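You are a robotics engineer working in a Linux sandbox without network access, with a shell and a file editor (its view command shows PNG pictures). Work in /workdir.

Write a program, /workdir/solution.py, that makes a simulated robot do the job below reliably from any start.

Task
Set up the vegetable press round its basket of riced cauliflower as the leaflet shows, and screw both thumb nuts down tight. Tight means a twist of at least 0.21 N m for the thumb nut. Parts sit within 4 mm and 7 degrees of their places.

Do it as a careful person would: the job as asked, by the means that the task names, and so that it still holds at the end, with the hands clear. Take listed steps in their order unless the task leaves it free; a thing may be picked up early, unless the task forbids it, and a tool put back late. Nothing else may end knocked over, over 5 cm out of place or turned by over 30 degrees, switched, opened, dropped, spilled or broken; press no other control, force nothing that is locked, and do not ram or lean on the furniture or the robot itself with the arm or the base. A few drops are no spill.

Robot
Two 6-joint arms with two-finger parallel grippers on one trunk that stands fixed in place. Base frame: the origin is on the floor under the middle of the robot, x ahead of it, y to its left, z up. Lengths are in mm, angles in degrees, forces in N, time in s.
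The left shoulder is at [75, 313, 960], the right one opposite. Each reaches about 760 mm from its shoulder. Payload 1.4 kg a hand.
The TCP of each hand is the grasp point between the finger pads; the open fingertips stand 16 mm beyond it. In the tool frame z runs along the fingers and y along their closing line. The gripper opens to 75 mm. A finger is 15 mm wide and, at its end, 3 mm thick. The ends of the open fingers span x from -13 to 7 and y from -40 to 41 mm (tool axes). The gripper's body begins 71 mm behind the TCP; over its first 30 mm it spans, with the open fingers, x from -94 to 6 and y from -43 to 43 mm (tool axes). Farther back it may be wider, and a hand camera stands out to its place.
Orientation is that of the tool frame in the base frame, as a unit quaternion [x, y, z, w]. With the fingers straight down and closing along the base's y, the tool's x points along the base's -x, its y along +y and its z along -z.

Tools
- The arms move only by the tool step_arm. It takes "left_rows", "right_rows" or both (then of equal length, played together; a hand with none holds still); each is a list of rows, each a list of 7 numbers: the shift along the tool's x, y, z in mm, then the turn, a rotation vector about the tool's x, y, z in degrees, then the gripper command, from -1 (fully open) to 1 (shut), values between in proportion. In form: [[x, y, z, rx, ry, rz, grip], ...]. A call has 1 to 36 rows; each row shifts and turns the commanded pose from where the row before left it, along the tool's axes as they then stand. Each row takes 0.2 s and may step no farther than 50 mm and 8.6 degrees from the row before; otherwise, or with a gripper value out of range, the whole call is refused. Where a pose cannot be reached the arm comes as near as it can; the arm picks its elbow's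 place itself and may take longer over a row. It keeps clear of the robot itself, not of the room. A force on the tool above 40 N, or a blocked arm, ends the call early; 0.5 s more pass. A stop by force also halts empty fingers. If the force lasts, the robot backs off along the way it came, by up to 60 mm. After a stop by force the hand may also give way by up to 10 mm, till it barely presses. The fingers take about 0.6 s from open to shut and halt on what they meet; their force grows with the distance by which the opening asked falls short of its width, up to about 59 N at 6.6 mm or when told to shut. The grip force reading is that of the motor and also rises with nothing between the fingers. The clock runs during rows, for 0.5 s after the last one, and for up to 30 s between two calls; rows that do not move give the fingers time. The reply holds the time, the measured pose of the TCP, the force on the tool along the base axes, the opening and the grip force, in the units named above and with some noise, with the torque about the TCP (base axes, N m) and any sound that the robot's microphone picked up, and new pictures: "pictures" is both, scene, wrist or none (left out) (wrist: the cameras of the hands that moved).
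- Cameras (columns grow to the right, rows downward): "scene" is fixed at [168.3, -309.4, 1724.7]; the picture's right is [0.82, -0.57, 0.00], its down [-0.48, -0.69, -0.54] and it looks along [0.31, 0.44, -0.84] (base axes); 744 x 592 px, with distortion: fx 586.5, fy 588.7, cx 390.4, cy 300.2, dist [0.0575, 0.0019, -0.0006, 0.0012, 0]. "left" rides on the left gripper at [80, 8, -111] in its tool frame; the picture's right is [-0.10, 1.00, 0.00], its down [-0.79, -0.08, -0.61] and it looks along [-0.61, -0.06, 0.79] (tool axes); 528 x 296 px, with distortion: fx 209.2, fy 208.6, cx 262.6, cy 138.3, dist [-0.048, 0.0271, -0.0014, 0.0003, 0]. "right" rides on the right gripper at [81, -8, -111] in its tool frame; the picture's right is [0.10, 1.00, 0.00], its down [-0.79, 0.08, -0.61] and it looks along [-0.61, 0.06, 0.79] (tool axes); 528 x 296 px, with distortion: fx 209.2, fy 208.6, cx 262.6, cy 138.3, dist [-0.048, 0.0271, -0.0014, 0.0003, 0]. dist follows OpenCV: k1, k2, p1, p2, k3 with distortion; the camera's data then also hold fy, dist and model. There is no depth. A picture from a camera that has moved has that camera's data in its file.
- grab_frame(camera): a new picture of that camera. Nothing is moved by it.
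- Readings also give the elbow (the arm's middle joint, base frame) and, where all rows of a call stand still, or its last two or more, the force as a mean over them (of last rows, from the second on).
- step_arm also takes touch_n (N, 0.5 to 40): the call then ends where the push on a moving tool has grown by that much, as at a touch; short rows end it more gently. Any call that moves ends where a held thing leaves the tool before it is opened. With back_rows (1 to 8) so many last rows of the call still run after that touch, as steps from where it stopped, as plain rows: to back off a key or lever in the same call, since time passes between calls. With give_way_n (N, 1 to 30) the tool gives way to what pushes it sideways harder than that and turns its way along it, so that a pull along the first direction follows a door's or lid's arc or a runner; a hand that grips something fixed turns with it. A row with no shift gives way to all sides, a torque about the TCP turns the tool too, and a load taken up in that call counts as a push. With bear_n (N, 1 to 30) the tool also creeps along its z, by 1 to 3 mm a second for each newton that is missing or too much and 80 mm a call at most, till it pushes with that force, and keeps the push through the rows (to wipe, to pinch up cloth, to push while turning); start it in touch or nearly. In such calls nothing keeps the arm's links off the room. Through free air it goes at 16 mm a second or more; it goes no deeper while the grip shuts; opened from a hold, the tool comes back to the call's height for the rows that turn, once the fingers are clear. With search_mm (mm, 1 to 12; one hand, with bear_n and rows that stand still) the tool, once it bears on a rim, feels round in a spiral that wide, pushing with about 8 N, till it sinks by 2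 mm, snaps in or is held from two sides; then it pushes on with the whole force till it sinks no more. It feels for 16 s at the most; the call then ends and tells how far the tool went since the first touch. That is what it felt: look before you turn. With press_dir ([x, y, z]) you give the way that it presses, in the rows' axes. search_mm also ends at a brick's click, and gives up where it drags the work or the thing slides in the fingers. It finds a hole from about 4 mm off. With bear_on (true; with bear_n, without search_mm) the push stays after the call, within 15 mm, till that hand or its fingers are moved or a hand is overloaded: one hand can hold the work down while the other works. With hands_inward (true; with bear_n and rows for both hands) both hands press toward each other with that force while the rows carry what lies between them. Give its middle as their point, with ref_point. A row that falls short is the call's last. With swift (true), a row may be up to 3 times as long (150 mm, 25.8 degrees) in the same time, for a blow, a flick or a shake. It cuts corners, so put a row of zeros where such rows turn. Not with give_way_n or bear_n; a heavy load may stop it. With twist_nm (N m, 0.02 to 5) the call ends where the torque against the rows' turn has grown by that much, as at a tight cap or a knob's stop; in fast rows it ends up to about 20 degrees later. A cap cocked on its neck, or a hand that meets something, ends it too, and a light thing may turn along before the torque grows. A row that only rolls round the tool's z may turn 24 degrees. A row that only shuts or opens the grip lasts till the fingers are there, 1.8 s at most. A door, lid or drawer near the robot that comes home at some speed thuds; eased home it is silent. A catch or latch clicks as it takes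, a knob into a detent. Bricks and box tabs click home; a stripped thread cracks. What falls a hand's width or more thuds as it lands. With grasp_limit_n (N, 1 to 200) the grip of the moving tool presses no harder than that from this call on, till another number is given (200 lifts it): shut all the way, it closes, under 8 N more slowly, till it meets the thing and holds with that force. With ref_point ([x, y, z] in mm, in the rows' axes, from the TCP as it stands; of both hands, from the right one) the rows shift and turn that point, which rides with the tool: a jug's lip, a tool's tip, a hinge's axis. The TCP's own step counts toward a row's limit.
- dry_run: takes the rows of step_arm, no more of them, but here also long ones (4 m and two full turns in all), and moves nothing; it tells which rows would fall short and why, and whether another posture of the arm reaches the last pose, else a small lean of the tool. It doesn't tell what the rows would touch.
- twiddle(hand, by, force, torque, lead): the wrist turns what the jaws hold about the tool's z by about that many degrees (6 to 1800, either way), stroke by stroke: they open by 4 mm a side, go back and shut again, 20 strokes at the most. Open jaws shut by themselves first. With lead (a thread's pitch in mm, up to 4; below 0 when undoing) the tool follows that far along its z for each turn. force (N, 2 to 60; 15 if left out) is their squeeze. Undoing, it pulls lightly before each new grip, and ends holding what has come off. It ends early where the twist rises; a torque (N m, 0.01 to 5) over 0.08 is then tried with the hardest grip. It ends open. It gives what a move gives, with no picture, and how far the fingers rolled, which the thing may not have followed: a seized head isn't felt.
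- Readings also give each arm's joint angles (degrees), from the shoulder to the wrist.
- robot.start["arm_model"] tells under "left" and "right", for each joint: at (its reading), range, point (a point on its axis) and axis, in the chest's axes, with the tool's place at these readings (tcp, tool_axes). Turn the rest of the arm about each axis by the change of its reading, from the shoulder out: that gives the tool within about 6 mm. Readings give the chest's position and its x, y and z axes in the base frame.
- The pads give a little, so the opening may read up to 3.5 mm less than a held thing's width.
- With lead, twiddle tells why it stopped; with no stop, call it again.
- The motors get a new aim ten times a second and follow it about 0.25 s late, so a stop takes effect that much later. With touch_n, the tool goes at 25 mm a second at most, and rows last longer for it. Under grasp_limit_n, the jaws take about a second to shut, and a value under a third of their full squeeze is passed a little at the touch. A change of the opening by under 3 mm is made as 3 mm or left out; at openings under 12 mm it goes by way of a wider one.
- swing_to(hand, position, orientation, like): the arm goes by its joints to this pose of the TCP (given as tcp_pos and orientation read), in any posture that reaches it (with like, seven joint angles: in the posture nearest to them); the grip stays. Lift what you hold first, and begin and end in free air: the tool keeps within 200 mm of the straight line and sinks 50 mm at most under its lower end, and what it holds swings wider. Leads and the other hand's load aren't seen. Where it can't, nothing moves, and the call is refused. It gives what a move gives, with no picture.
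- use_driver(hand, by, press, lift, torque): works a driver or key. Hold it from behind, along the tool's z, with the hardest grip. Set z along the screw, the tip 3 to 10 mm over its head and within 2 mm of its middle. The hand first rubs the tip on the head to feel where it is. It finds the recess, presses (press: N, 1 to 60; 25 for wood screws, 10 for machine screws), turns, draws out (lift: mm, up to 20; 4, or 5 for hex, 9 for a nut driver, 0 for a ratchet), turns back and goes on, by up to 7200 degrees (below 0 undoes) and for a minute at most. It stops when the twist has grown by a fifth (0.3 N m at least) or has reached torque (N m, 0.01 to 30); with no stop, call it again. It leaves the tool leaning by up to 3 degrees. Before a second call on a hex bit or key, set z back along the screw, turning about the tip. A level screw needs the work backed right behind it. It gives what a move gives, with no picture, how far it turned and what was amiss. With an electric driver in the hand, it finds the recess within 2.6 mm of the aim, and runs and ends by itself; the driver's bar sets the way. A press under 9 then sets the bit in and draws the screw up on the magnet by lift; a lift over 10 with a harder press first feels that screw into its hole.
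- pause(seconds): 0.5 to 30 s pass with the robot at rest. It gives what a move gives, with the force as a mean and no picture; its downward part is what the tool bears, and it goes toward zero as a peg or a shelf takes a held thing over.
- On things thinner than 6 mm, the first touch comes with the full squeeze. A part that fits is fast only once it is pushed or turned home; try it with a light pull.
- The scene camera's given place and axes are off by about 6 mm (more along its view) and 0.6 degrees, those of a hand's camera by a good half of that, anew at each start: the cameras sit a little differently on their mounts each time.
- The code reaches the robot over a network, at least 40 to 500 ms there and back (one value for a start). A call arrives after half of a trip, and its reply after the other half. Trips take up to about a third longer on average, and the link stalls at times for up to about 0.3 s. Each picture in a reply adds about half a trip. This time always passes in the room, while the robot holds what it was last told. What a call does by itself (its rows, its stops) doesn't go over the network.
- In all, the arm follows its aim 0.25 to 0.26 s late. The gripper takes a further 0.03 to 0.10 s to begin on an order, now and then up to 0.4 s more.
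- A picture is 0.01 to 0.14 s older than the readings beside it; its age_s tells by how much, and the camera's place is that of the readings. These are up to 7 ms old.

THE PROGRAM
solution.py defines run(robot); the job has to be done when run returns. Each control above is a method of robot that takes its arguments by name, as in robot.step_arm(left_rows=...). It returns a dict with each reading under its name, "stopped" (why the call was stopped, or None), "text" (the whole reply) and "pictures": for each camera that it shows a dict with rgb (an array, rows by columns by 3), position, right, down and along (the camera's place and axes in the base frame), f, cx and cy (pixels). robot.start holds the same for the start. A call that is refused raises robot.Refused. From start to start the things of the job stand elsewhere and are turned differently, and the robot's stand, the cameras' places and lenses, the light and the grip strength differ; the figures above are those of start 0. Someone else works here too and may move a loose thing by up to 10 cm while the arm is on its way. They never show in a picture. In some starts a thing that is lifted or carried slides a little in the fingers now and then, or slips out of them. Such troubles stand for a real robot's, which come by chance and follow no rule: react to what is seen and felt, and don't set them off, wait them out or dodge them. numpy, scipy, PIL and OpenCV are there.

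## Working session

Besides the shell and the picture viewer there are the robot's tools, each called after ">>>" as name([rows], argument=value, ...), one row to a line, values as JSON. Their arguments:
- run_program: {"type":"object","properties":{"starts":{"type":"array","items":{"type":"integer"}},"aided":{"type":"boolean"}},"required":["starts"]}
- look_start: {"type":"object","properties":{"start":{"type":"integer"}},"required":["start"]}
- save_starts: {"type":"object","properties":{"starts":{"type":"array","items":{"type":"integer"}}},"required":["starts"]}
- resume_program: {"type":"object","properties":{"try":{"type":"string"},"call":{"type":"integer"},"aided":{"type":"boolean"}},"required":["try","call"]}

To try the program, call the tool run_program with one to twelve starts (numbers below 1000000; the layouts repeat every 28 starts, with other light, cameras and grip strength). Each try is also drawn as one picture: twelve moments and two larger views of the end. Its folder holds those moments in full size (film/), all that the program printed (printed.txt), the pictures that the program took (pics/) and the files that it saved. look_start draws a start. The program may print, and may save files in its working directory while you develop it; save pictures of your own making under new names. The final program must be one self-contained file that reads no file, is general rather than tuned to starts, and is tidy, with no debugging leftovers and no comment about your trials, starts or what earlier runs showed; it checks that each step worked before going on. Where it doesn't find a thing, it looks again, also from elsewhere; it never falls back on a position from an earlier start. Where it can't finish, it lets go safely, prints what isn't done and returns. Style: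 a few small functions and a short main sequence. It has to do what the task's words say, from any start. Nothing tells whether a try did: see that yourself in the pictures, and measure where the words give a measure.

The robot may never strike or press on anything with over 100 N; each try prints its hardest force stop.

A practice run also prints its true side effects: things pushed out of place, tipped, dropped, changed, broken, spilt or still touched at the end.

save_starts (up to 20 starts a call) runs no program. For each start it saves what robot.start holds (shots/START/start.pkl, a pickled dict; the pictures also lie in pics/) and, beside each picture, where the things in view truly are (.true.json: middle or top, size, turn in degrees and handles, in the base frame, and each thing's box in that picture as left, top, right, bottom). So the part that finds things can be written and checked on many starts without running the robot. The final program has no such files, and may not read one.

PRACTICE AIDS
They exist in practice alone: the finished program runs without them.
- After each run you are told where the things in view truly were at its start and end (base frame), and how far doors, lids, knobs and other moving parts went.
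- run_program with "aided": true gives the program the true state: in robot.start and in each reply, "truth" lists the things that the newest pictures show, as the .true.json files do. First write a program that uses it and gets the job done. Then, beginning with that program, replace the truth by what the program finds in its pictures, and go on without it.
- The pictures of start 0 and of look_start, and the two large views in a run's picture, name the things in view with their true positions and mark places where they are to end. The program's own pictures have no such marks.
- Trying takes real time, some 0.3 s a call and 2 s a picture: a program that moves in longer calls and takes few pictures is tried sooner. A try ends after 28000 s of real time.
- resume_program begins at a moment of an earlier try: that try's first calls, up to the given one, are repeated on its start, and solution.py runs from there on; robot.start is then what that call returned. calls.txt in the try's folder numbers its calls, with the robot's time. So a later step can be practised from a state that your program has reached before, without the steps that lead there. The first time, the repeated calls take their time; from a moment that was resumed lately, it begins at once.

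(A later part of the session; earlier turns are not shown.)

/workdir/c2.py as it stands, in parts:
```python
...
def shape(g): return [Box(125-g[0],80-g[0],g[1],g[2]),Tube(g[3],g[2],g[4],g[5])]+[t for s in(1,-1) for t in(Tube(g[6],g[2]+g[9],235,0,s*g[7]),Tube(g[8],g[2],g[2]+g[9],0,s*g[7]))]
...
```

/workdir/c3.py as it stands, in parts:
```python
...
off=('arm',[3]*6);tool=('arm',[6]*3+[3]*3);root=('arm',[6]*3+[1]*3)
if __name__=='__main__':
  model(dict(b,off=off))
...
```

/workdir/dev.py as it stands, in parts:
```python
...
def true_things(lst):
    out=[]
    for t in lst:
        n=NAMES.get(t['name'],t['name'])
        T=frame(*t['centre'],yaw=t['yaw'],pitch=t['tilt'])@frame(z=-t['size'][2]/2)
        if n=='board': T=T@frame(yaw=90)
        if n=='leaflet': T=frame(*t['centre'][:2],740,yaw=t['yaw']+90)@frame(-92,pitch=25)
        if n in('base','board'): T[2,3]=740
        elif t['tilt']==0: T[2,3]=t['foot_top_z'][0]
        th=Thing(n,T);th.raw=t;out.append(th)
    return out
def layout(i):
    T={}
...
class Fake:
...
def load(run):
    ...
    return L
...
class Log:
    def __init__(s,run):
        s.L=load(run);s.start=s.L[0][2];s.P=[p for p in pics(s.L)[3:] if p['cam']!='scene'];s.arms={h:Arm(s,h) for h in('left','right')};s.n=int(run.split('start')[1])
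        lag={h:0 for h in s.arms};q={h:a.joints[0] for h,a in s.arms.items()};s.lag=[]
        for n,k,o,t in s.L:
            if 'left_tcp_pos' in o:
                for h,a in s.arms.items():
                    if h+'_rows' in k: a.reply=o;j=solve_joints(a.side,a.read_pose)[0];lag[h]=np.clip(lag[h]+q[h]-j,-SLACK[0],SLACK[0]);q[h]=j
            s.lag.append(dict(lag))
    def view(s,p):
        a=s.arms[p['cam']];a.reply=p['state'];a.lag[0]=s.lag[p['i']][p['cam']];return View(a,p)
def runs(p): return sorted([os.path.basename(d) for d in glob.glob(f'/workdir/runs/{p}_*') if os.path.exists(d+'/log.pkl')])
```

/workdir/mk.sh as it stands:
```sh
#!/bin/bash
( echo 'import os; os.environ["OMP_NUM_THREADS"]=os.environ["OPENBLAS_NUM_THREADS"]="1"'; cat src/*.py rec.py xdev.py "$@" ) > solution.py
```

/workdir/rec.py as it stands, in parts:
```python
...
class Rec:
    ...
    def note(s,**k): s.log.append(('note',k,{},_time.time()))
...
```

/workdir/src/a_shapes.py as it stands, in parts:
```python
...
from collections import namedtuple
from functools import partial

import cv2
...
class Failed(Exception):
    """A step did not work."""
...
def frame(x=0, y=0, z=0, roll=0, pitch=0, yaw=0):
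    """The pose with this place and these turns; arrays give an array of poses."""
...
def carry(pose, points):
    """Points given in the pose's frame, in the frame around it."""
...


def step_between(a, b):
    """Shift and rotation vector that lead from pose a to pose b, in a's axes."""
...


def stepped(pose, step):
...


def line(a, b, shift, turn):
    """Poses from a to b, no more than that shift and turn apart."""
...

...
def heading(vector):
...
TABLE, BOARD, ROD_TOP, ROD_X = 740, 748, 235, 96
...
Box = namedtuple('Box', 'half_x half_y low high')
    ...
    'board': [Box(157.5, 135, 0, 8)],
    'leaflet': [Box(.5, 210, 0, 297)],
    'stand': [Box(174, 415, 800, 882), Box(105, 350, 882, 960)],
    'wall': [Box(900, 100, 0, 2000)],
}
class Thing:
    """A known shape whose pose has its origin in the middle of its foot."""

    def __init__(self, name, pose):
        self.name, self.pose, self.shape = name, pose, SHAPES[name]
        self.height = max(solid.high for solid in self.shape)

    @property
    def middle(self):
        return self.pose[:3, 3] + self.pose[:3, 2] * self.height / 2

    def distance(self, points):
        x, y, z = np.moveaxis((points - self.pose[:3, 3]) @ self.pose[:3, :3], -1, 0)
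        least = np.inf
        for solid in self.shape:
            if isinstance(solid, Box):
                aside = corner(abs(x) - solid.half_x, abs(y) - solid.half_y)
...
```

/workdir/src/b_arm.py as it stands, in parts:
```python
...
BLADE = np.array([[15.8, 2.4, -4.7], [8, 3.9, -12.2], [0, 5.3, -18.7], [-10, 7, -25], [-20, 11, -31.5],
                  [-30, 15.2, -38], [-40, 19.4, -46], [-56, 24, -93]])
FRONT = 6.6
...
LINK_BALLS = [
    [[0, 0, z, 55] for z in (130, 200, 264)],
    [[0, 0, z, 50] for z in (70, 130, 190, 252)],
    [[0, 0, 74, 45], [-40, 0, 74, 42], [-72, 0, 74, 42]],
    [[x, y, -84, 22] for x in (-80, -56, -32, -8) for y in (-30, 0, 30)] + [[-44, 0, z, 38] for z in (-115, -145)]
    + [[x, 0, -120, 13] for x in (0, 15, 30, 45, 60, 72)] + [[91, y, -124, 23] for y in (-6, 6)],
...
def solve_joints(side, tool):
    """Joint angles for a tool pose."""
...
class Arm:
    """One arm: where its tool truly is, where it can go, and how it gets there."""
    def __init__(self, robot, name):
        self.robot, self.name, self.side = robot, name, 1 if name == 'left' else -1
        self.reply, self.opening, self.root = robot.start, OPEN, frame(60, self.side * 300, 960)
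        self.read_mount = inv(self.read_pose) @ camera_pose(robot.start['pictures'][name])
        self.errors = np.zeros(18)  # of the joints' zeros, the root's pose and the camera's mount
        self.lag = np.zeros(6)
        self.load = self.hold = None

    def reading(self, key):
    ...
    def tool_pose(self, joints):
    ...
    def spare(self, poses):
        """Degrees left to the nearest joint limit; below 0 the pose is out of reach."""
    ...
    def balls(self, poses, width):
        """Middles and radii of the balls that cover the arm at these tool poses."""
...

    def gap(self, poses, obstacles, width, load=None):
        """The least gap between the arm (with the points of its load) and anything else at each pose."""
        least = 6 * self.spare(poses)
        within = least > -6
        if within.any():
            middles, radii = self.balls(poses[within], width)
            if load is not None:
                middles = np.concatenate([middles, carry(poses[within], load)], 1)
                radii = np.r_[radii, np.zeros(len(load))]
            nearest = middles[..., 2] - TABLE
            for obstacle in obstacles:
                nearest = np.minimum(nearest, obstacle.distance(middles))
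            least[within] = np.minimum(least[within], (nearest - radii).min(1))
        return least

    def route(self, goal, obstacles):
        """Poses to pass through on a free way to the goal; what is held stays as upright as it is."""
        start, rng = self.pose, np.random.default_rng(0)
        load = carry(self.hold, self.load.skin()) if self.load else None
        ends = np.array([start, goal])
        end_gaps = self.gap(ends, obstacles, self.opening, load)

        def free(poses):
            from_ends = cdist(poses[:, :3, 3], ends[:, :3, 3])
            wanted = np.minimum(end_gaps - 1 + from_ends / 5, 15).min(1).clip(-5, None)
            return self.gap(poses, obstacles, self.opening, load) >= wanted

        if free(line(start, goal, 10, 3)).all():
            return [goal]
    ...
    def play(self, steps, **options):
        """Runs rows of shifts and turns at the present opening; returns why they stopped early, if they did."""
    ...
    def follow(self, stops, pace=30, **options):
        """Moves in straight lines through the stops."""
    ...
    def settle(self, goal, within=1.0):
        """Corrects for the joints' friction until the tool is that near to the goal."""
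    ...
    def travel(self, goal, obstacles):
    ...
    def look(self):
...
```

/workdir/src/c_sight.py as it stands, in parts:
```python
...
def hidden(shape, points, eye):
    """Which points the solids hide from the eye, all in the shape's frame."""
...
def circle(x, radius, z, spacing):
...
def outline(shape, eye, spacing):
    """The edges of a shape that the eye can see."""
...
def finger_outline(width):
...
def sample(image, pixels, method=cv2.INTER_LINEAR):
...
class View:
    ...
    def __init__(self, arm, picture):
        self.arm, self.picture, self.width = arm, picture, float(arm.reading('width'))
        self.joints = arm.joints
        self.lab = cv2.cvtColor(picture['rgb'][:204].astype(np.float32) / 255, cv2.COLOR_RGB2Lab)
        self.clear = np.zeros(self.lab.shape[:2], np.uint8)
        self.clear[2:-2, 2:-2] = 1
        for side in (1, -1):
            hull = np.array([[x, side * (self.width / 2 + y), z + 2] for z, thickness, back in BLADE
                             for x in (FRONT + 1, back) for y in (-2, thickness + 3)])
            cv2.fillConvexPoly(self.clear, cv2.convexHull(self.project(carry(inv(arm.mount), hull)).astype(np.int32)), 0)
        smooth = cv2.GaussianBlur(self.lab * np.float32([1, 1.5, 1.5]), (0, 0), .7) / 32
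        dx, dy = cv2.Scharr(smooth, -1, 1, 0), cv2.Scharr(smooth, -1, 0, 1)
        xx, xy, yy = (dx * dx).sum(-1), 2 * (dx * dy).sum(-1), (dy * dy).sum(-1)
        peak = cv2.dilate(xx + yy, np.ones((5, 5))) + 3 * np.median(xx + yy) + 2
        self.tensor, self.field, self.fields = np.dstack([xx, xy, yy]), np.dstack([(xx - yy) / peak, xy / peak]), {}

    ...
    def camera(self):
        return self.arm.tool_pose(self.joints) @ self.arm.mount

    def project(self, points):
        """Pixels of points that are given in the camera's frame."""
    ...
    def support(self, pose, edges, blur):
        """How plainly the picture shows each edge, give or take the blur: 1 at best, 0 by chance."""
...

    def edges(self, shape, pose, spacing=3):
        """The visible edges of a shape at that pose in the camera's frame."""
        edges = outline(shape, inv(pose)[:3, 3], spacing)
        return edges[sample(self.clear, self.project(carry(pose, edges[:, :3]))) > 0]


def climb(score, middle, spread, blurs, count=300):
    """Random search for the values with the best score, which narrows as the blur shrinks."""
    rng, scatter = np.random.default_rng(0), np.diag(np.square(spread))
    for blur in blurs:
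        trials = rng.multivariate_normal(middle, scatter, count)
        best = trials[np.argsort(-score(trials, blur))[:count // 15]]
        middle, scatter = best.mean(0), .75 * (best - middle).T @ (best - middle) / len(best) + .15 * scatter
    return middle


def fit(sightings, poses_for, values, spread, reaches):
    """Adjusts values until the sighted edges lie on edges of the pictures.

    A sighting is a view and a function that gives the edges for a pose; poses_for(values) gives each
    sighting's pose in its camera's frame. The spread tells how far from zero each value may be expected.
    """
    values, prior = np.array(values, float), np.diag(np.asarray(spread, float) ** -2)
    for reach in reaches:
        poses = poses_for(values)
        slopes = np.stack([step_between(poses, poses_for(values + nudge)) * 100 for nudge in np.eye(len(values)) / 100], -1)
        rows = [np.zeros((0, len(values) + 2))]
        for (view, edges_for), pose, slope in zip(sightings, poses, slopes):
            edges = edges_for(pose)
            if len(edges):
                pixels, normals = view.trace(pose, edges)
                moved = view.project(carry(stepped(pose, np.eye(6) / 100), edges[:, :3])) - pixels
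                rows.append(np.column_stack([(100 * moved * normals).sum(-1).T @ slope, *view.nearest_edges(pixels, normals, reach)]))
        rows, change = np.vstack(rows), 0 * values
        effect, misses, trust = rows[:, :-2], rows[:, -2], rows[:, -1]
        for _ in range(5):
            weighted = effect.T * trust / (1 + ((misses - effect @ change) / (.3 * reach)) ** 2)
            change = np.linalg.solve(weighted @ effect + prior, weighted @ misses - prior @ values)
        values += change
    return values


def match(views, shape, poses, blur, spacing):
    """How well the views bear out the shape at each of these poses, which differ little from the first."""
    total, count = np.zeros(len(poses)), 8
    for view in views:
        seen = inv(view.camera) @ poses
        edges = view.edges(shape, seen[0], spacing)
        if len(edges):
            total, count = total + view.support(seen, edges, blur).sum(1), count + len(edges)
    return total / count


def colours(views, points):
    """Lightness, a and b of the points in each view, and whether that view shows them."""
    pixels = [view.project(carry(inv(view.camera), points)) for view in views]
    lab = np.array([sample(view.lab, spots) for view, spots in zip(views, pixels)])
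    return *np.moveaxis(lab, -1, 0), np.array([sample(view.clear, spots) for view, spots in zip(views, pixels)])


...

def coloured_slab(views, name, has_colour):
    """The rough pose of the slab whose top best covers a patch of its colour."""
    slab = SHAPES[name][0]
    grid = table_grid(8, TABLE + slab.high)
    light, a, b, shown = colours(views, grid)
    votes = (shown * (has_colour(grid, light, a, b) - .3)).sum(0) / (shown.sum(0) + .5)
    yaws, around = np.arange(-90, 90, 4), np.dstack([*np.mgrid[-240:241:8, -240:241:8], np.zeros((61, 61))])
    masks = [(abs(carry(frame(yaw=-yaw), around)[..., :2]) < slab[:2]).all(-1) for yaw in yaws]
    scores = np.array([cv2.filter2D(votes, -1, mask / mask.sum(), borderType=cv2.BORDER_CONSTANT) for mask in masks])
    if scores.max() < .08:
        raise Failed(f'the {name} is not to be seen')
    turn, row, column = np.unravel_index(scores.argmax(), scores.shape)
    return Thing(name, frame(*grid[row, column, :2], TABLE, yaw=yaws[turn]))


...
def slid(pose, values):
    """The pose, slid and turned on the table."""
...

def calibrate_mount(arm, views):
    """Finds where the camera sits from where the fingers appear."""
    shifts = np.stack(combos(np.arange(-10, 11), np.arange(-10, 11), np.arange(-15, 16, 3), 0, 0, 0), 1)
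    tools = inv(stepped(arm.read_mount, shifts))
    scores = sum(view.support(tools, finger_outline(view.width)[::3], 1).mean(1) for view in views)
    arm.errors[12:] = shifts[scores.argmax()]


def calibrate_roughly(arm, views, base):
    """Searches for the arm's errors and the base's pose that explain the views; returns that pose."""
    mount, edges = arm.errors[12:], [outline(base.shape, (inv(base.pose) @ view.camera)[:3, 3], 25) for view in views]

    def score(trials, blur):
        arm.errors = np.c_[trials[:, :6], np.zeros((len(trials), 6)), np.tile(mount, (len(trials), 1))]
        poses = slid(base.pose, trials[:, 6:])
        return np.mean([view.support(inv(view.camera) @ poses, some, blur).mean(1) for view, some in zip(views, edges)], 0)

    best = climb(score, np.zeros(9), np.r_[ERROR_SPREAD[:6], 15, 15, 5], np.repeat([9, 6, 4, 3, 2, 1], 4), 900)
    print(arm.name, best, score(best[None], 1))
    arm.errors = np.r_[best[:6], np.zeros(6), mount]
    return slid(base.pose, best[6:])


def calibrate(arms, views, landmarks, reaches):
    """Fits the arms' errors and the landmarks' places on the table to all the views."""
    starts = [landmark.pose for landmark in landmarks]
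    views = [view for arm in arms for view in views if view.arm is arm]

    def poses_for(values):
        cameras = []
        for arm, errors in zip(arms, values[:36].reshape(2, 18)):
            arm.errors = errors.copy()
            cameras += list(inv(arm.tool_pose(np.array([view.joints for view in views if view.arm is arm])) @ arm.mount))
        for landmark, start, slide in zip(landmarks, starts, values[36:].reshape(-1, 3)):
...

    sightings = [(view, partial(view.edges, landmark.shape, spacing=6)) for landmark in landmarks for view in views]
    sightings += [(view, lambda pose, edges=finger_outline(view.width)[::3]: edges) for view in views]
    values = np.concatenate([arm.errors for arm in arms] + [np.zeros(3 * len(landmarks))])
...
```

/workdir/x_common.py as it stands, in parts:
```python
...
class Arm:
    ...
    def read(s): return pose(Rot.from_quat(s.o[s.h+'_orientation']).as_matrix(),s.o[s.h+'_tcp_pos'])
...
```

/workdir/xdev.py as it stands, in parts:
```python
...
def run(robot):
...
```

View /workdir/v/leaf18.png

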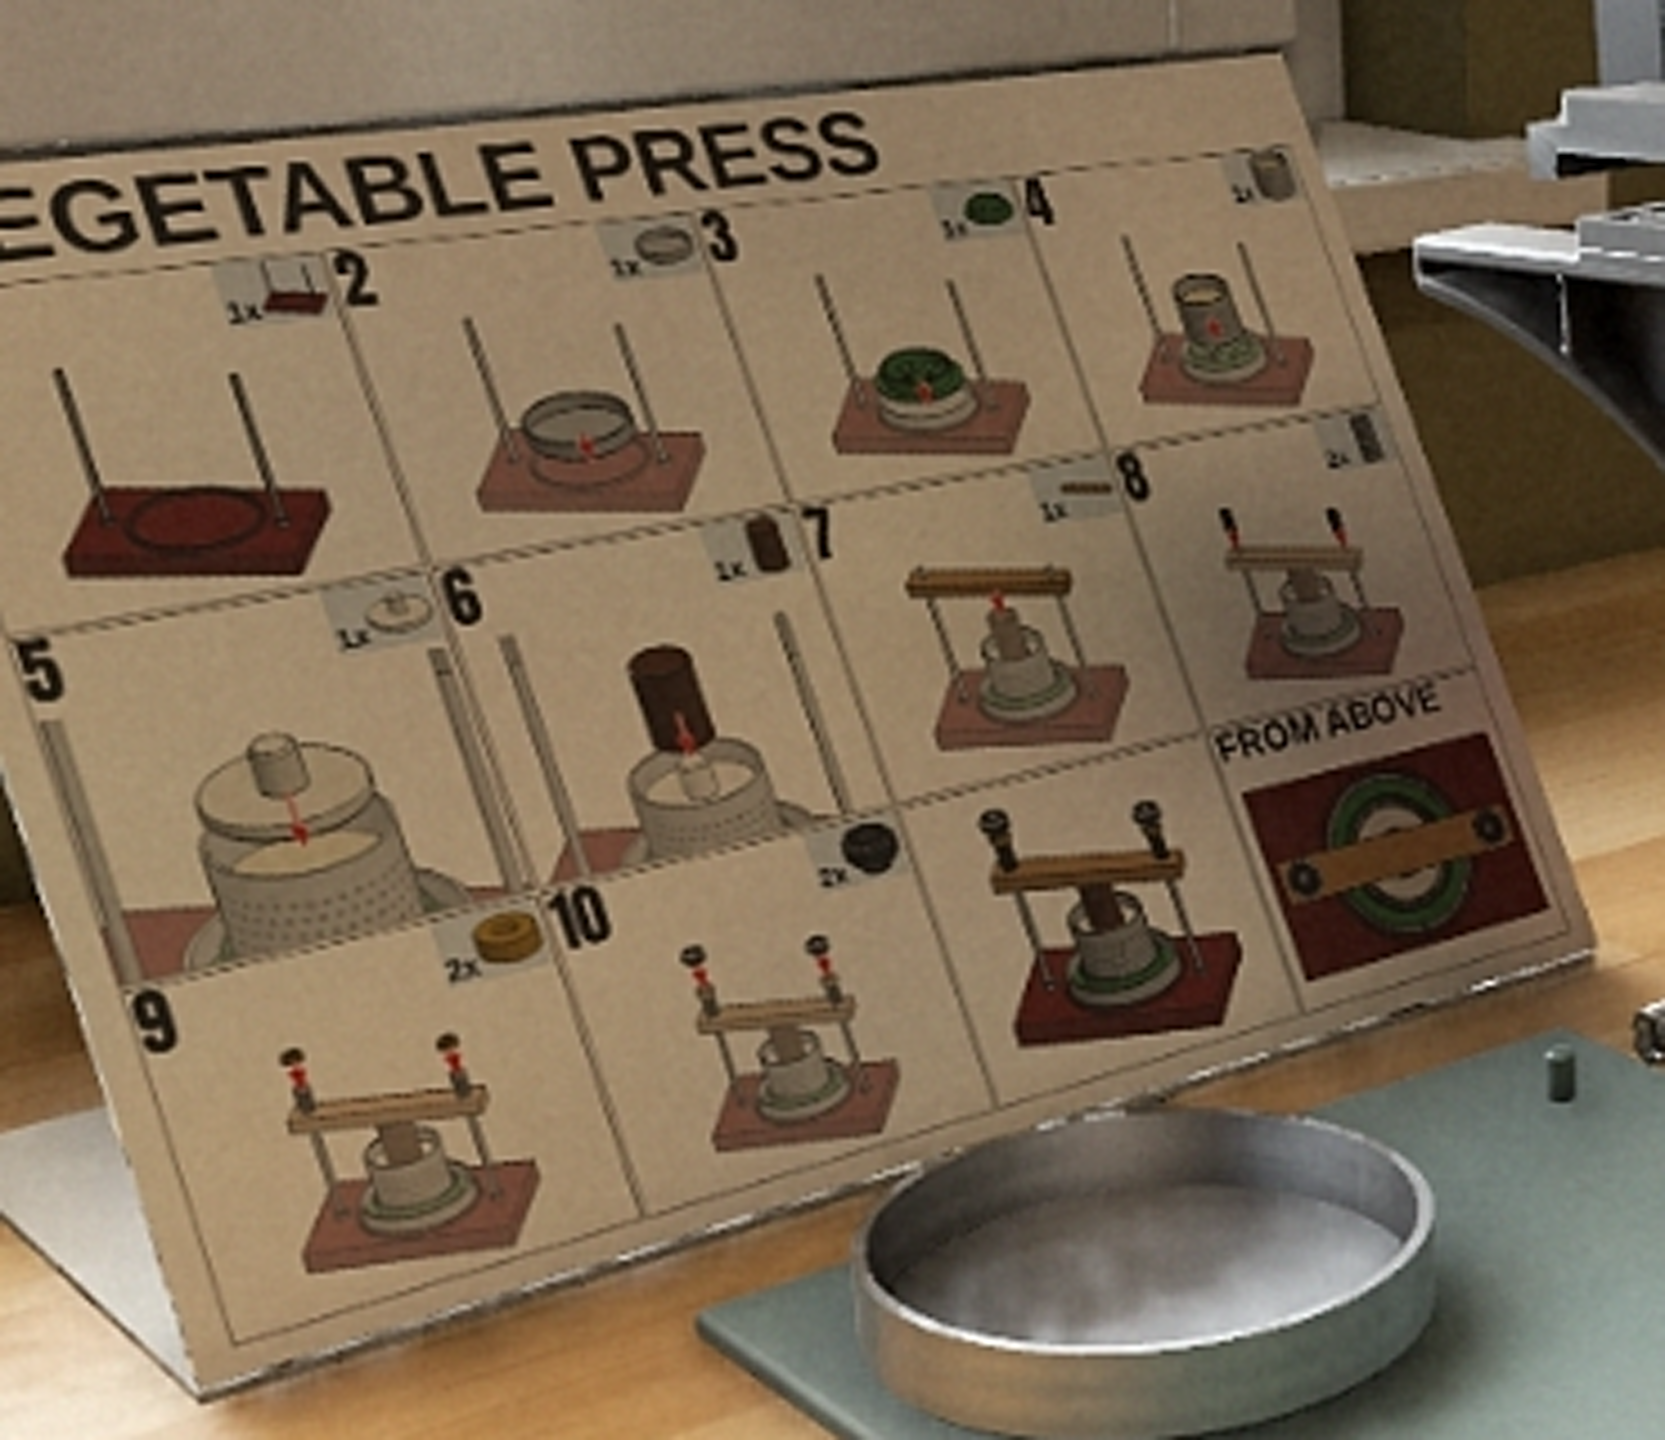

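```bash
cd /workdir && python3 - <<'E'
import re
def sub(f,a,b):
    s=open(f).read(); assert s.count(a)==1,(f,a,s.count(a)); open(f,'w').write(s.replace(a,b))
sub('src/a_shapes.py',"Box(.5, 210, 0, 297)","Box(.5, 210, 0, 309)")
sub('src/a_shapes.py',"    'wall': [","    'unseen parts': [Box(500, 900, 0, 85)],\n    'wall': [")
for f in ('dev.py','xdev.py'): sub(f,"frame(-92,pitch=25)","frame(-95,pitch=31)")
s=open('src/b_arm.py').read()
a=s.index("    def gap(self");b=s.index("    def route(")
s=s[:a]+'''    def gaps(self, poses, obstacles, width, load=None):
        """At each pose, the room left to the joints, round the arm, and round the fingers with the points of their load."""
        gaps = np.repeat(6 * self.spare(poses)[..., None], 3, -1)
        within = gaps[..., 0] > -6
        if within.any():
            middles, radii = self.balls(poses[within], width)
            if load is not None:
                middles = np.concatenate([middles, carry(poses[within], load)], 1)
                radii = np.r_[radii, np.zeros(len(load))]
            room = np.min([middles[..., 2] - TABLE] + [obstacle.distance(middles) for obstacle in obstacles], 0) - radii
            gaps[within, 1:] = np.minimum.reduceat(room, [0, sum(map(len, LINK_BALLS))], 1)
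        return gaps

'''+s[b:]
s=s.replace("self.gap(ends, obstacles, self.opening, load)","self.gaps(ends, obstacles, self.opening, load)")
s=s.replace('''            from_ends = cdist(poses[:, :3, 3], ends[:, :3, 3])
''','''            from_ends = cdist(poses[:, :3, 3], ends[:, :3, 3])[..., None]
''').replace("return self.gap(poses, obstacles, self.opening, load) >= wanted","return (self.gaps(poses, obstacles, self.opening, load) >= wanted).all(1)")
s=s.replace("        self.load = self.hold = None\n","        self.load = self.hold = self.other = None\n")
open('src/b_arm.py','w').write(s)
s=open('src/c_sight.py').read()
s=s.replace("        self.joints = arm.joints\n","        self.joints, self.error, self.other_arm = arm.joints, np.zeros(6), arm.other.balls(arm.other.pose, arm.other.reading('width'))\n")
s=s.replace("return self.arm.tool_pose(self.joints) @ self.arm.mount","return stepped(self.arm.tool_pose(self.joints) @ self.arm.mount, self.error)")
a=s.index("    def edges(self");b=s.index("def climb(")
s=s[:a]+'''    def shows(self, points, things):
        """Which points lie in the picture, hidden neither by an arm nor by one of the things."""
        camera, (middles, radii) = self.camera, self.other_arm
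        rays, middles = carry(inv(camera), points), carry(inv(camera), middles)
        share = (rays @ middles.T / (rays ** 2).sum(1, keepdims=True)).clip(0, 1)
        shown = (norm(share[..., None] * rays[:, None] - middles, axis=-1) > radii + 2.5).all(1)
        for thing in things:
            shown &= ~hidden(thing.shape, carry(inv(thing.pose), points), (inv(thing.pose) @ camera)[:3, 3])
        return shown & (sample(self.clear, self.project(rays)) > 0)

    def edges(self, thing, things=(), coarse=1):
        """The edges of a thing that are in sight among the other things."""
        edges = outline(thing.shape, (inv(thing.pose) @ self.camera)[:3, 3], coarse * (1 + thing.radius / 30))
        return edges[self.shows(carry(thing.pose, edges[:, :3]), [other for other in things if other is not thing])]


'''+s[b:]
s=s.replace('''    A sighting is a view and a function that gives the edges for a pose; poses_for(values) gives each
    sighting's pose in its camera's frame. The spread tells how far from zero each value may be expected.''','''    A sighting is a view and the edges of something in it; poses_for(values) gives each sighting's pose
    in its camera's frame. The spread tells how far from zero each value may be expected.''')
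s=s.replace('''        for (view, edges_for), pose, slope in zip(sightings, poses, slopes):
            edges = edges_for(pose)
''','''        for (view, edges), pose, slope in zip(sightings, poses, slopes):
''')
a=s.index("def match(");b=s.index("def colours(")
s=s[:a]+'''def matcher(views, thing, things=(), coarse=2):
    """A function that tells how well the views bear out the thing at poses near its own."""
    sightings = [(view, inv(view.camera), view.edges(thing, things, coarse)) for view in views]
    count = 8 + sum(len(edges) for *_, edges in sightings)
    return lambda poses, blur: sum((view.support(seen @ poses, edges, blur).sum(-1) for view, seen, edges in sightings if len(edges)),
                                   np.zeros(poses.shape[:-2])) / count


'''+s[b:]
s=s.replace("    print(arm.name, best, score(best[None], 1))\n","")
s=s.replace('''    sightings = [(view, partial(view.edges, landmark.shape, spacing=6)) for landmark in landmarks for view in views]
    sightings += [(view, lambda pose, edges=finger_outline(view.width)[::3]: edges) for view in views]''','''    sightings = [(view, view.edges(landmark, things)) for landmark in landmarks for view in views]
    sightings += [(view, finger_outline(view.width)[::3]) for view in views]''').replace("def calibrate(arms, views, landmarks, reaches):","def calibrate(arms, views, landmarks, things, reaches):")
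s=s.replace('''def calibrate_mount(''','''def slide_into_place(views, thing, spread, blurs, things=()):
    """Slides the thing on the table to where the views show it; returns how well they do."""
    match = matcher(views, thing, things, 3)
    thing.pose = slid(thing.pose, climb(lambda slides, blur: match(slid(thing.pose, slides), blur), np.zeros(3), spread, blurs))
    return match(thing.pose, 1)


def calibrate_mount(''')
open('src/c_sight.py','w').write(s)
sub('src/a_shapes.py',"from functools import partial\n","")
sub('src/a_shapes.py',"        self.height = max(solid.high for solid in self.shape)\n","        self.height, self.radius = max(solid.high for solid in self.shape), max(solid[0] for solid in self.shape)\n")
sub('dev.py',"s.n=int(run.split('start')[1])","s.n=int(run.split('start')[1]);s.arms['left'].other=s.arms['right'];s.arms['right'].other=s.arms['left']")
sub('dev.py',"a.reply=p['state'];","a.reply=a.other.reply=p['state'];")
E
cat > ed.py <<'E'
def sub(f,a,b):
    f=f if '.' in f else __import__('glob').glob(f'/workdir/src/{f}_*.py')[0]
    s=open(f).read(); assert s.count(a)==1,(f,a,s.count(a)); open(f,'w').write(s.replace(a,b))
def span(f,a,z,b):
    """replace from a up to (not including) z; z=None: to the end"""
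    f=f if '.' in f else __import__('glob').glob(f'/workdir/src/{f}_*.py')[0]
    s=open(f).read(); assert s.count(a)==1,(f,a,s.count(a)); i=s.index(a); j=s.index(z,i+1) if z else len(s); open(f,'w').write(s[:i]+b+s[j:])
E
cat > src/d_bench.py <<'E'


# ---------------------------------------------------------------- the bench

# Poses of the left tool (x, y, yaw, tilt) high above everything; the right one's are their mirror images.
LOOKOUTS = [(230, 200, 20, 18), (250, 170, -15, 18), (280, 200, -70, 24), (260, 260, -40, 17), (250, 300, 0, 16)]


def lookout(arm, x, y, yaw, tilt):
    return frame(x, arm.side * y, 1050, pitch=180 - tilt, yaw=arm.side * yaw)


class Bench:
    """The two arms and what they have found out about the things on the table."""

    def __init__(self, robot):
        self.arms = left, right = Arm(robot, 'left'), Arm(robot, 'right')
        left.other, right.other = right, left
        self.furniture = [Thing('stand', frame())]
        self.base, self.boards, self.loose, self.fitted = None, [], [], []
        self.rng = np.random.default_rng(0)

    @property
    def things(self):
        return [self.base] + self.boards + self.loose + self.fitted

    def obstacles(self, arm):
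        return [thing for thing in self.furniture + self.things if thing is not arm.load] + [arm.other]

    def move(self, arm, goal):
        arm.travel(goal, self.obstacles(arm))

    def park(self, arm):
        goal = lookout(arm, *LOOKOUTS[-1])
        if norm(step_between(arm.pose, goal)) > 30:
            self.move(arm, goal)

    def watch(self, arm, target, distance, earlier=(), count=1200):
        """Moves the arm's camera to a clear view of the target that differs from the earlier views."""
        draw, obstacles = self.rng.uniform, self.obstacles(arm)
        poses = frame(pitch=180 - draw(-10, 60, count), yaw=heading(target - arm.root[:3, 3]) + draw(-80, 80, count))
        poses = poses @ frame(roll=draw(-15, 15, count))
        farther = draw(0, 1, count) ** 2
        aims = arm.mount @ frame(roll=draw(10, 19, count), pitch=draw(-15, 15, count)) @ frame(z=distance * (1 + farther))
        poses[:, :3, 3] = target - (poses @ aims)[:, :3, 3]
        poses = poses[arm.gaps(poses, obstacles, arm.opening).min(1) > 22]
        rays = (poses @ arm.mount)[:, :3, 3] - target
        lengths = norm(rays, axis=1)
        rays /= lengths[:, None]
        sight = target + rays[:, None] * np.arange(50, distance, 12)[:, None]
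        merit = np.min([obstacle.distance(sight) for obstacle in obstacles], (0, 2)).clip(-15, 15) / 20 - lengths / distance
        merit += 2 * rays[:, 2].clip(0, .6) - norm(poses[:, :3, 3] - arm.pose[:3, 3], axis=1) / 1500
        for view in earlier:
            before = view.camera[:3, 3] - target
            merit += norm(np.cross(rays, before / norm(before)), axis=1) * 1.5 / len(earlier)
        for pose in poses[np.argsort(-merit)[:4]]:
            try:
                self.move(arm, pose)
                return arm.look()
            except Failed:
                continue
        raise Failed(f'the {arm.name} hand finds no place to look from')

    def look_out(self):
        """Views of the whole table from high above."""
        views = []
        for arm in self.arms:
            arm.follow([frame(*arm.pose[:2, 3], 1050, pitch=155), lookout(arm, *LOOKOUTS[-1])])
        for arm in self.arms:
            for place in LOOKOUTS:
                arm.follow([lookout(arm, *place)])
                views.append(arm.look())
        return views

    def find_base(self, views):
        """Finds the red base, and from it how far the arms' readings are off."""
        self.base = coloured_slab(views, 'base', lambda grid, a, b: (a - .9 * b > 4) & (a > 10), np.arange(-90, 90, 4))
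        poses = []
        for arm in self.arms:
            own = [view for view in views if view.arm is arm]
            calibrate_mount(arm, own)
            poses.append(calibrate_roughly(arm, own, self.base))
        self.base.pose = stepped(poses[0], step_between(*poses) / 2)
        for arm, pose in zip(self.arms, poses):
            arm.errors[6:12] = step_between(arm.root, self.base.pose @ inv(pose) @ arm.root)
        calibrate(self.arms, views, [self.base], [], (3, 3, 2, 2, 1.5, 1.5))

    def find_furniture(self, views):
        """Finds the green boards on both sides, the leaflet behind the left one, and how far to the right the room may end."""
        for side in (1, -1):
            board = coloured_slab(views, 'board', lambda grid, a, b: (a < -1) & (a + .6 * b < 6) & (side * grid[..., 1] > side * self.base.pose[1, 3]),
                                  np.arange(-44, 45, 4))
            slide_into_place(views, board, [15, 15, 4], np.repeat([6, 4, 2, 1], 2))
            self.boards.append(board)
        leaflet = Thing('leaflet', self.boards[0].pose @ frame(195, pitch=31))
        slide_into_place(views, leaflet, [15, 25, 4], np.repeat([9, 6, 4, 2, 1], 2))
        self.furniture += [leaflet, Thing('wall', self.boards[1].pose @ frame(y=-390))]

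    def survey(self):
        """Looks over the table, first from above and then from closer by; returns the views."""
        views = self.look_out()
        self.find_base(views)
        self.find_furniture(views)
        self.furniture.append(Thing('unseen parts', frame(600, 0, TABLE)))
        for arm, board in zip(self.arms, self.boards):
            for count in range(4):
                views.append(self.watch(arm, self.base.pose[:3, 3] + [0, 0, 90], 270, views[-1 - count:]))
            for x, y in ((-130, -100), (30, -100), (170, -100), (130, 70), (-100, 70)):
                views.append(self.watch(arm, (board.pose @ [x, arm.side * y, 10, 1])[:3], 250, views[-1:]))
            self.park(arm)
        self.furniture.pop()
        for reaches in ((5, 4, 3, 3), (2, 2, 1.5, 1.5)):
            calibrate(self.arms, views, self.things, self.things, reaches)
        return views
E
python3 - <<'E'
from ed import *
sub('c',"def coloured_slab(views, name, has_colour):","def coloured_slab(views, name, has_colour, yaws):")
sub('c',"    light, a, b, shown = colours(views, grid)\n    votes = (shown * (has_colour(grid, light, a, b)","    _, a, b, shown = colours(views, grid)\n    votes = (shown * (has_colour(grid, a, b)")
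sub('c',"    yaws, around = np.arange(-90, 90, 4), np.dstack","    around = np.dstack")
span('c',"        self.clear = np.zeros","        smooth = ","        self.mask_fingers()\n")
sub('c','''    @property
    def camera(self):''','''    def mask_fingers(self):
        self.clear = np.zeros(self.lab.shape[:2], np.uint8)
        self.clear[2:-2, 2:-2] = 1
        for side in (1, -1):
            hull = np.array([[x, side * (self.width / 2 + y), z + 2] for z, thickness, back in BLADE
                             for x in (FRONT + 1, back) for y in (-2, thickness + 3)])
            cv2.fillConvexPoly(self.clear, cv2.convexHull(self.project(carry(inv(self.arm.mount), hull)).astype(np.int32)), 0)

    @property
    def camera(self):''')
sub('c',"    arm.errors[12:] = shifts[scores.argmax()]\n","    arm.errors[12:] = shifts[scores.argmax()]\n    for view in views:\n        view.mask_fingers()\n")
E
python3 - <<'E'
from dev import *
b=Bench(Fake(0))
for a in b.arms: print([a.spare(lookout(a,*p)).round(1) for p in LOOKOUTS])
print([min(Bench(Fake(i)).arms[k].spare(frame(*Bench(Fake(i)).arms[k].pose[:2,3],1050,pitch=155)) for k in (0,1)).round() for i in range(28)])
g=Log('007_start112');t=time.time();b=Bench(g);b.arms=tuple(g.arms.values());V=[g.view(p) for p in g.P];b.find_base(V);b.find_furniture(V);print(time.time()-t)
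for t in b.things+b.furniture: print(t.name,t.pose[:3,3],heading(t.pose[:3,0]))
for t in layout(112):
    if t.name in('base','board','leaflet'):print(t.name,t.pose[:3,3],heading(t.pose[:3,0]))
E
```

```text
[np.float64(3.7), np.float64(11.3), np.float64(10.7), np.float64(7.8), np.float64(8.0)]
[np.float64(3.7), np.float64(11.3), np.float64(10.7), np.float64(7.8), np.float64(8.0)]
[np.float64(12.0), np.float64(17.0), np.float64(19.0), np.float64(17.0), np.float64(16.0), np.float64(15.0), np.float64(13.0), np.float64(15.0), np.float64(18.0), np.float64(17.0), np.float64(17.0), np.float64(17.0), np.float64(20.0), np.float64(19.0), np.float64(15.0), np.float64(17.0), np.float64(20.0), np.float64(17.0), np.float64(16.0), np.float64(17.0), np.float64(17.0), np.float64(17.0), np.float64(15.0), np.float64(17.0), np.float64(13.0), np.float64(18.0), np.float64(18.0), np.float64(17.0)]
5.8375208377838135
base [424.67 264.03 740.  ] 1.4720336932668607
board [470.94 514.01 740.  ] 5.5438075977196375
board [531.15 -75.24 740.  ] 5.497509898586268
stand [0. 0. 0.] 0.0
leaflet [676.72 493.83 740.  ] 3.5213711644762538
wall [ 568.51 -463.45  740.  ] 5.497509898586268
base [419. 266. 740.] -178.0
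board [468. 517. 740.] 5.9999999999999964
board [531. -70. 740.] 5.9999999999999964
```

```bash
cd /workdir && cat > x5.py <<'E'
def main(r):
    t=time.time();b=Bench(r);V=b.survey()
    print(r.calls,round(time.time()-t),b.base.pose[:2,3],[round(float(matcher(V,x,b.things)(x.pose,.5)),2) for x in b.things])
    r.note(errors=[a.errors for a in b.arms],things=[(x.name,x.pose) for x in b.things+b.furniture])
    if not FINE: return
    a=b.arms[0];rod=carry(b.base.pose,np.array([[96,0,270],[-96,0,270]]));rod=rod[rod[:,1].argmax()]
    G=frame(*rod,pitch=180-35,yaw=heading(rod-a.root[:3,3]));b.move(a,G);a.settle(G)
    r.note(fine=1)
    for ax in range(3):
        for s in [1]*6+[-1]*12+[1]*6: a.play([np.r_[a.pose[ax,:3]*s*.7,0,0,0]])
    r.note(fine=2)
    for k in range(4):
        a.follow([frame(z=10)@G]);a.follow([G]);e=[]
        for j in range(6):
            e.append(a.pose[:3,3]-G[:3,3]);a.follow([G])
        e.append(a.pose[:3,3]-G[:3,3]);a.follow([frame(z=-10)@G],pace=2);e.append(a.pose[:3,3]-G[:3,3]);print(*np.round(e,1))
E
echo "FINE=1" > /tmp/f.py; ./mk.sh x5.py /tmp/f.py
```

```text
(no output)
```

>>> run_program(starts=[0,9,16,17])

```text
start 0: the program ran to its end; ended at 235 s after 175 calls; force stops 0; side effects: none; picture: runs/008_start0/film.png
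truly, at the start (base frame, mm): press base middle [419.0, 266.0, 857.0], turned -178.0 degrees; drip pan middle [541.0, 580.0, 760.0], turned -84.0 degrees; drain grid middle [330.0, 568.0, 760.0], turned 170.0 degrees; press basket middle [657.0, -51.0, 785.0], turned 66.0 degrees; press plate middle [466.0, -72.0, 765.0], turned -84.0 degrees; pusher block middle [349.0, 434.0, 778.0], turned 94.0 degrees; cross bar middle [545.0, -213.0, 756.0], turned -150.0 degrees; spring middle [631.0, 459.0, 766.0], turned 106.0 degrees; spring collar middle [542.0, 427.0, 752.0], turned -12.0 degrees; spring middle [655.0, 66.0, 766.0], turned 79.0 degrees; spring collar middle [531.0, 70.0, 750.0], turned -5.0 degrees; thumb nut middle [449.0, 414.0, 758.0], turned -84.0 degrees; thumb nut middle [376.0, 60.0, 754.0], turned 141.0 degrees; parts board middle [468.0, 517.0, 751.0], turned -84.0 degrees; parts board middle [531.0, -70.0, 751.0], turned -84.0 degrees
truly, at the end (base frame, mm): press base middle [419.0, 266.0, 857.0], turned -178.0 degrees; drip pan middle [541.0, 580.0, 760.0], turned -84.0 degrees; drain grid middle [330.0, 568.0, 760.0], turned 170.0 degrees; press basket middle [657.0, -51.0, 785.0], turned 66.0 degrees; press plate middle [466.0, -72.0, 765.0], turned -84.0 degrees; pusher block middle [349.0, 434.0, 778.0], turned 94.0 degrees; cross bar middle [545.0, -213.0, 756.0], turned -150.0 degrees; spring middle [631.0, 459.0, 766.0], turned 106.0 degrees; spring collar middle [542.0, 427.0, 752.0], turned -12.0 degrees; spring middle [655.0, 66.0, 766.0], turned 79.0 degrees; spring collar middle [531.0, 70.0, 750.0], turned -5.0 degrees; thumb nut middle [449.0, 414.0, 758.0], turned -84.0 degrees; thumb nut middle [376.0, 60.0, 754.0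], turned 141.0 degrees; parts board middle [468.0, 517.0, 751.0], turned -84.0 degrees; press leaflet middle [768.0, 505.0, 873.0], turned -86.0 degrees; parts board middle [531.0, -70.0, 751.0], turned -84.0 degrees
60 89 [424.67 261.2 ] [0.49, 0.38, 0.53]
[-0.5  2.2  2.8] [ 0.3 -1.   1.6] [-0.4 -1.2 -2.9] [-0.3 -1.9 -3. ] [-0.4 -2.1 -2.8] [-0.3 -1.1 -2.2] [ 0.3 -1.2 -0.4] [ 0.7 -0.3 -8.4]
[-0.4  1.3  4.8] [2.7 0.8 4.4] [-0.2  1.3 -3.4] [-0.9  0.9 -3.9] [0.1 0.8 1.7] [-0.1  0.8  1.9] [-0.1 -1.   1.6] [  1.4  -1.2 -10.3]
[-1.2 -0.4  4.4] [ 0.6 -0.2  4.5] [ 0.4 -0.1  1. ] [ 0.5 -0.  -0.9] [ 0.5 -0.  -1. ] [ 0.3 -0.  -0.7] [-0.   0.1 -1.9] [-1.3  0.2 -8.7]
[ 1.4 -0.3  7.3] [-2.3 -0.1 -4.3] [-1.1  0.7 -3.8] [-0.2  0.4 -1.1] [ 0.3  0.3 -0.3] [0.8 0.2 0.7] [0.7 0.2 0.6] [ 0.4  0.3 -6.9]

start 9: the program ran to its end; ended at 302 s after 175 calls; force stops 0; side effects: none; picture: runs/008_start9/film.png
truly, at the start (base frame, mm): press base middle [391.0, 120.0, 857.0], turned -173.0 degrees; drip pan middle [500.0, 450.0, 760.0], turned -95.0 degrees; drain grid middle [304.0, 496.0, 760.0], turned 85.0 degrees; press basket middle [528.0, -185.0, 785.0], turned 43.0 degrees; press plate middle [310.0, -178.0, 765.0], turned -94.0 degrees; pusher block middle [269.0, 327.0, 778.0], turned 37.0 degrees; cross bar middle [310.0, -354.0, 755.0], turned 76.0 degrees; spring middle [522.0, 323.0, 766.0], turned 127.0 degrees; spring collar middle [452.0, 298.0, 752.0], turned -95.0 degrees; spring middle [482.0, -66.0, 766.0], turned 36.0 degrees; spring collar middle [413.0, -50.0, 750.0], turned -121.0 degrees; thumb nut middle [378.0, 304.0, 758.0], turned -95.0 degrees; thumb nut middle [214.0, -54.0, 751.0], turned -151.0 degrees; parts board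 middle [416.0, 401.0, 751.0], turned -95.0 degrees; parts board middle [374.0, -188.0, 751.0], turned -94.0 degrees
truly, at the end (base frame, mm): press base middle [391.0, 120.0, 857.0], turned -173.0 degrees; drip pan middle [500.0, 450.0, 760.0], turned -95.0 degrees; drain grid middle [304.0, 496.0, 760.0], turned 85.0 degrees; press basket middle [528.0, -185.0, 785.0], turned 43.0 degrees; press plate middle [310.0, -178.0, 765.0], turned -94.0 degrees; pusher block middle [269.0, 327.0, 778.0], turned 37.0 degrees; cross bar middle [310.0, -354.0, 755.0], turned 76.0 degrees; spring middle [522.0, 323.0, 766.0], turned 127.0 degrees; spring collar middle [452.0, 298.0, 752.0], turned -95.0 degrees; spring middle [482.0, -66.0, 766.0], turned 36.0 degrees; spring collar middle [413.0, -50.0, 750.0], turned -121.0 degrees; thumb nut middle [378.0, 304.0, 758.0], turned -95.0 degrees; thumb nut middle [214.0, -54.0, 751.0], turned -151.0 degrees; press leaflet middle [714.0, 305.0, 873.0], turned -93.0 degrees; parts board middle [374.0, -188.0, 751.0], turned -94.0 degrees; parts board middle [416.0, 401.0, 751.0], turned -95.0 degrees
60 101 [390.17 111.29] [0.48, 0.41, 0.48]
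[0.7 0.1 4.6] [-0.2  0.5 -2.2] [-0.6  0.4 -1.9] [-0.1  0.5 -1.6] [ 0.1  0.2 -1.9] [ 0.2 -0.2 -0. ] [ 0.2 -0.2 -0. ] [ 0.   0.2 -8.1]
[ 1.3 -0.8  6.2] [-0.3 -0.1 -2.7] [-0.1 -0.2 -2.8] [-0.9  0.  -2.2] [ 0.2 -0.7  1.6] [ 0.2 -0.7  1.7] [ 0.6 -0.1  1.5] [ -0.7   0.4 -10.2]
[ 0.4 -0.2  5. ] [0.4 0.1 1.3] [ 0.  -0.1  0.5] [ 0.3 -0.1 -1.3] [-0.3  0.3 -2.6] [-0.2  0.5 -2.2] [-0.3  0.5 -0.5] [ 1.2 -0.3 -6.5]
[-0.7  0.7  3.4] [ 0.8 -0.   4. ] [ 1.5 -0.2  1.7] [ 0.1 -0.1 -1.5] [-0.4  0.2 -1.9] [-0.9  0.3 -0.9] [-0.5 -0.1  0.5] [ 1.3 -0.8 -5.3]

start 16: the program ran to its end; ended at 222 s after 175 calls; force stops 0; side effects: none; picture: runs/008_start16/film.png
truly, at the start (base frame, mm): press base middle [467.0, -149.0, 857.0], turned 152.0 degrees; drip pan middle [730.0, 68.0, 760.0], turned -128.0 degrees; drain grid middle [601.0, 170.0, 760.0], turned -128.0 degrees; press basket middle [344.0, -484.0, 785.0], turned 176.0 degrees; press plate middle [221.0, -346.0, 765.0], turned -128.0 degrees; pusher block middle [471.0, 109.0, 778.0], turned 16.0 degrees; cross bar middle [179.0, -536.0, 753.0], turned 133.0 degrees; spring middle [656.0, -50.0, 766.0], turned -44.0 degrees; spring collar middle [612.0, -67.0, 752.0], turned 143.0 degrees; spring middle [444.0, -324.0, 758.0], turned -101.0 degrees; spring collar middle [320.0, -303.0, 752.0], turned 67.0 degrees; thumb nut middle [560.0, 2.0, 758.0], turned -35.0 degrees; thumb nut middle [264.0, -221.0, 758.0], turned -111.0 degrees; parts board middle [269.0, -390.0, 751.0], turned -128.0 degrees
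truly, at the end (base frame, mm): press base middle [467.0, -149.0, 857.0], turned 152.0 degrees; drip pan middle [730.0, 68.0, 760.0], turned -128.0 degrees; drain grid middle [601.0, 170.0, 760.0], turned -128.0 degrees; press basket middle [344.0, -484.0, 785.0], turned 176.0 degrees; press plate middle [221.0, -346.0, 765.0], turned -128.0 degrees; pusher block middle [471.0, 109.0, 778.0], turned 16.0 degrees; cross bar middle [179.0, -536.0, 753.0], turned 133.0 degrees; spring middle [656.0, -50.0, 766.0], turned -44.0 degrees; spring collar middle [612.0, -67.0, 752.0], turned 143.0 degrees; spring middle [444.0, -324.0, 758.0], turned -101.0 degrees; spring collar middle [320.0, -303.0, 752.0], turned 67.0 degrees; thumb nut middle [560.0, 2.0, 758.0], turned -35.0 degrees; thumb nut middle [264.0, -221.0, 758.0], turned -111.0 degrees; parts board middle [269.0, -390.0, 751.0], turned -128.0 degrees; parts board middle [634.0, 74.0, 751.0], turned -128.0 degrees
60 91 [ 475.93 -152.64] [0.47, 0.44, 0.42]
[-0.6 -0.3  2.3] [-0.3 -0.3 -0.5] [-0.2  0.1 -2.2] [-0.2  0.1 -2.1] [ 0.7 -0.3 -3.3] [ 0.6  0.1 -3.6] [ 0.4  0.9 -1. ] [ 0.5 -0.2 -4.3]
[0.  0.3 1.1] [-0.2  0.6  0.4] [-0.1  0.6 -2.1] [ 0.3  0.1 -2.1] [ 0.  -0.2 -1.9] [0.1 0.  6. ] [-0.4  0.4 -2.6] [ -0.5   0.2 -12.3]
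[-0.   0.3  7. ] [-0.8  1.   3.7] [ 0.4 -1.   3.3] [ 0.4 -0.3 -5.6] [ 0.1  0.  -5. ] [ 1.  -1.1  4.2] [ 0.1  0.3 -3.7] [ -0.2   0.3 -10.7]
[ 0.7 -0.9  4. ] [-0.3  0.5 -5.5] [-0.  -0.1  2.3] [ 0.6 -0.6  1.5] [-0.4  0.3 -1.8] [-0.4  0.3 -1.7] [ 0.2  0.  -1.6] [ 0.3  0.1 -8.8]

start 17: the program ran to its end; ended at 223 s after 175 calls; force stops 0; side effects: none; picture: runs/008_start17/film.png
truly, at the start (base frame, mm): press base middle [500.0, 121.0, 857.0], turned 159.0 degrees; drip pan middle [616.0, 442.0, 760.0], turned -96.0 degrees; drain grid middle [409.0, 486.0, 760.0], turned 157.0 degrees; press basket middle [627.0, -231.0, 785.0], turned 168.0 degrees; press plate middle [418.0, -179.0, 765.0], turned -99.0 degrees; pusher block middle [411.0, 314.0, 778.0], turned -96.0 degrees; cross bar middle [431.0, -344.0, 755.0], turned -41.0 degrees; spring middle [667.0, 309.0, 766.0], turned -113.0 degrees; spring collar middle [578.0, 263.0, 752.0], turned 108.0 degrees; spring middle [577.0, -123.0, 766.0], turned 99.0 degrees; spring collar middle [424.0, -82.0, 752.0], turned 127.0 degrees; thumb nut middle [497.0, 254.0, 754.0], turned -9.0 degrees; thumb nut middle [317.0, -44.0, 750.0], turned -121.0 degrees; parts board middle [531.0, 396.0, 751.0], turned -96.0 degrees; parts board middle [481.0, -194.0, 751.0], turned -99.0 degrees
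truly, at the end (base frame, mm): press base middle [500.0, 121.0, 857.0], turned 159.0 degrees; drip pan middle [616.0, 442.0, 760.0], turned -96.0 degrees; drain grid middle [409.0, 486.0, 760.0], turned 157.0 degrees; press basket middle [627.0, -231.0, 785.0], turned 168.0 degrees; press plate middle [418.0, -179.0, 765.0], turned -99.0 degrees; pusher block middle [411.0, 314.0, 778.0], turned -96.0 degrees; cross bar middle [431.0, -344.0, 755.0], turned -41.0 degrees; spring middle [667.0, 309.0, 766.0], turned -113.0 degrees; spring collar middle [578.0, 263.0, 752.0], turned 108.0 degrees; spring middle [577.0, -123.0, 766.0], turned 99.0 degrees; spring collar middle [424.0, -82.0, 752.0], turned 127.0 degrees; thumb nut middle [497.0, 254.0, 754.0], turned -9.0 degrees; thumb nut middle [317.0, -44.0, 750.0], turned -121.0 degrees; parts board middle [531.0, 396.0, 751.0], turned -96.0 degrees; parts board middle [481.0, -194.0, 751.0], turned -99.0 degrees
60 92 [509.81 112.21] [0.45, 0.31, 0.6]
[0.4 1.2 3.3] [0.4 0.5 1.9] [-1.   0.9 -1.5] [-1.3  0.7 -2.5] [-1.2  0.2 -2. ] [ 1.2 -1.   0.2] [ 1.  -1.2  0.2] [ -0.4  -0.3 -10.9]
[ 0.4 -1.4  6. ] [-0.7  0.4 -2.1] [-0.8  0.4 -2. ] [-0.2  0.2  0.3] [-0.2  0.2  0.4] [0.2 0.9 0.5] [0.3 0.8 1.7] [-0.1  0.2 -4.2]
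[ 0.3 -0.5  4.7] [ 0.1 -0.4  1.1] [ 0.1 -0.2 -1.4] [-0.  -0.1 -1.3] [-0.  -0.1 -1.3] [-0.1 -0.1 -1.2] [-0.  -0.1 -1.2] [-0.1 -0.5 -6.8]
[-0.1 -0.1  5.3] [-0.   0.4 -2. ] [-0.1  0.4 -2. ] [-0.2 -0.4 -1.8] [-0.2  0.  -1.1] [ 0.1  0.3 -1.1] [0.3 0.3 0.9] [ 1.   0.4 -6.5]
```

```bash
cd /workdir && cat > j1.py <<'E'
from dev import *
def track(run,hand='left'):
    g=Log(run);a=g.arms[hand];C=a.read_pose;out=[];mark={}
    for n,k,o,t in g.L[1:]:
        if n=='note': mark.update({f'{x}{y}':len(out) for x,y in k.items() if x=='fine'})
        if hand+'_rows' in k:
            for r in k[hand+'_rows']: C=stepped(C,np.array(r[:6]))
            a.reply=o;out.append((C,a.read_pose,o))
    return a,out,mark
def plot(series,name,h=150,w=1400):
    im=np.full((h*len(series),w,3),255,np.uint8)
    for k,ss in enumerate(series):
        lo,hi=min(s.min() for s in ss),max(s.max() for s in ss)
        for s,c in zip(ss,[(200,0,0),(0,0,200),(0,150,0)]):
            p=np.c_[np.linspace(5,w-5,len(s)),k*h+h-5-(s-lo)/(hi-lo+1e-9)*(h-10)].astype(np.int32);cv2.polylines(im,[p],False,c,1,cv2.LINE_AA)
            for q in p: cv2.circle(im,tuple(q.tolist()),2,c,-1)
        cv2.putText(im,f'{lo:.2f}..{hi:.2f}',(5,k*h+14),0,.45,(0,0,0));cv2.line(im,(0,k*h),(w,k*h),(150,150,150))
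    cv2.imwrite(f'v/{name}.png',im)
if __name__=='__main__':
    a,out,m=track(sys.argv[1]);o=out[m['fine1']-7:]
    qc=solve_joints(1,np.array([c for c,_,_ in o]));qm=solve_joints(1,np.array([c for _,c,_ in o]))
    print(m,(qc-qm).mean(0))
    plot([[qc[:,j]-qc[:,j].mean(),qm[:,j]-qm[:,j].mean()] for j in range(6)],'a')
E
python3 j1.py 008_start9
```

```text
{'fine1': 37, 'fine2': 109} [ 31.85  35.23 -62.2   -3.78  16.44 -10.7 ]
```

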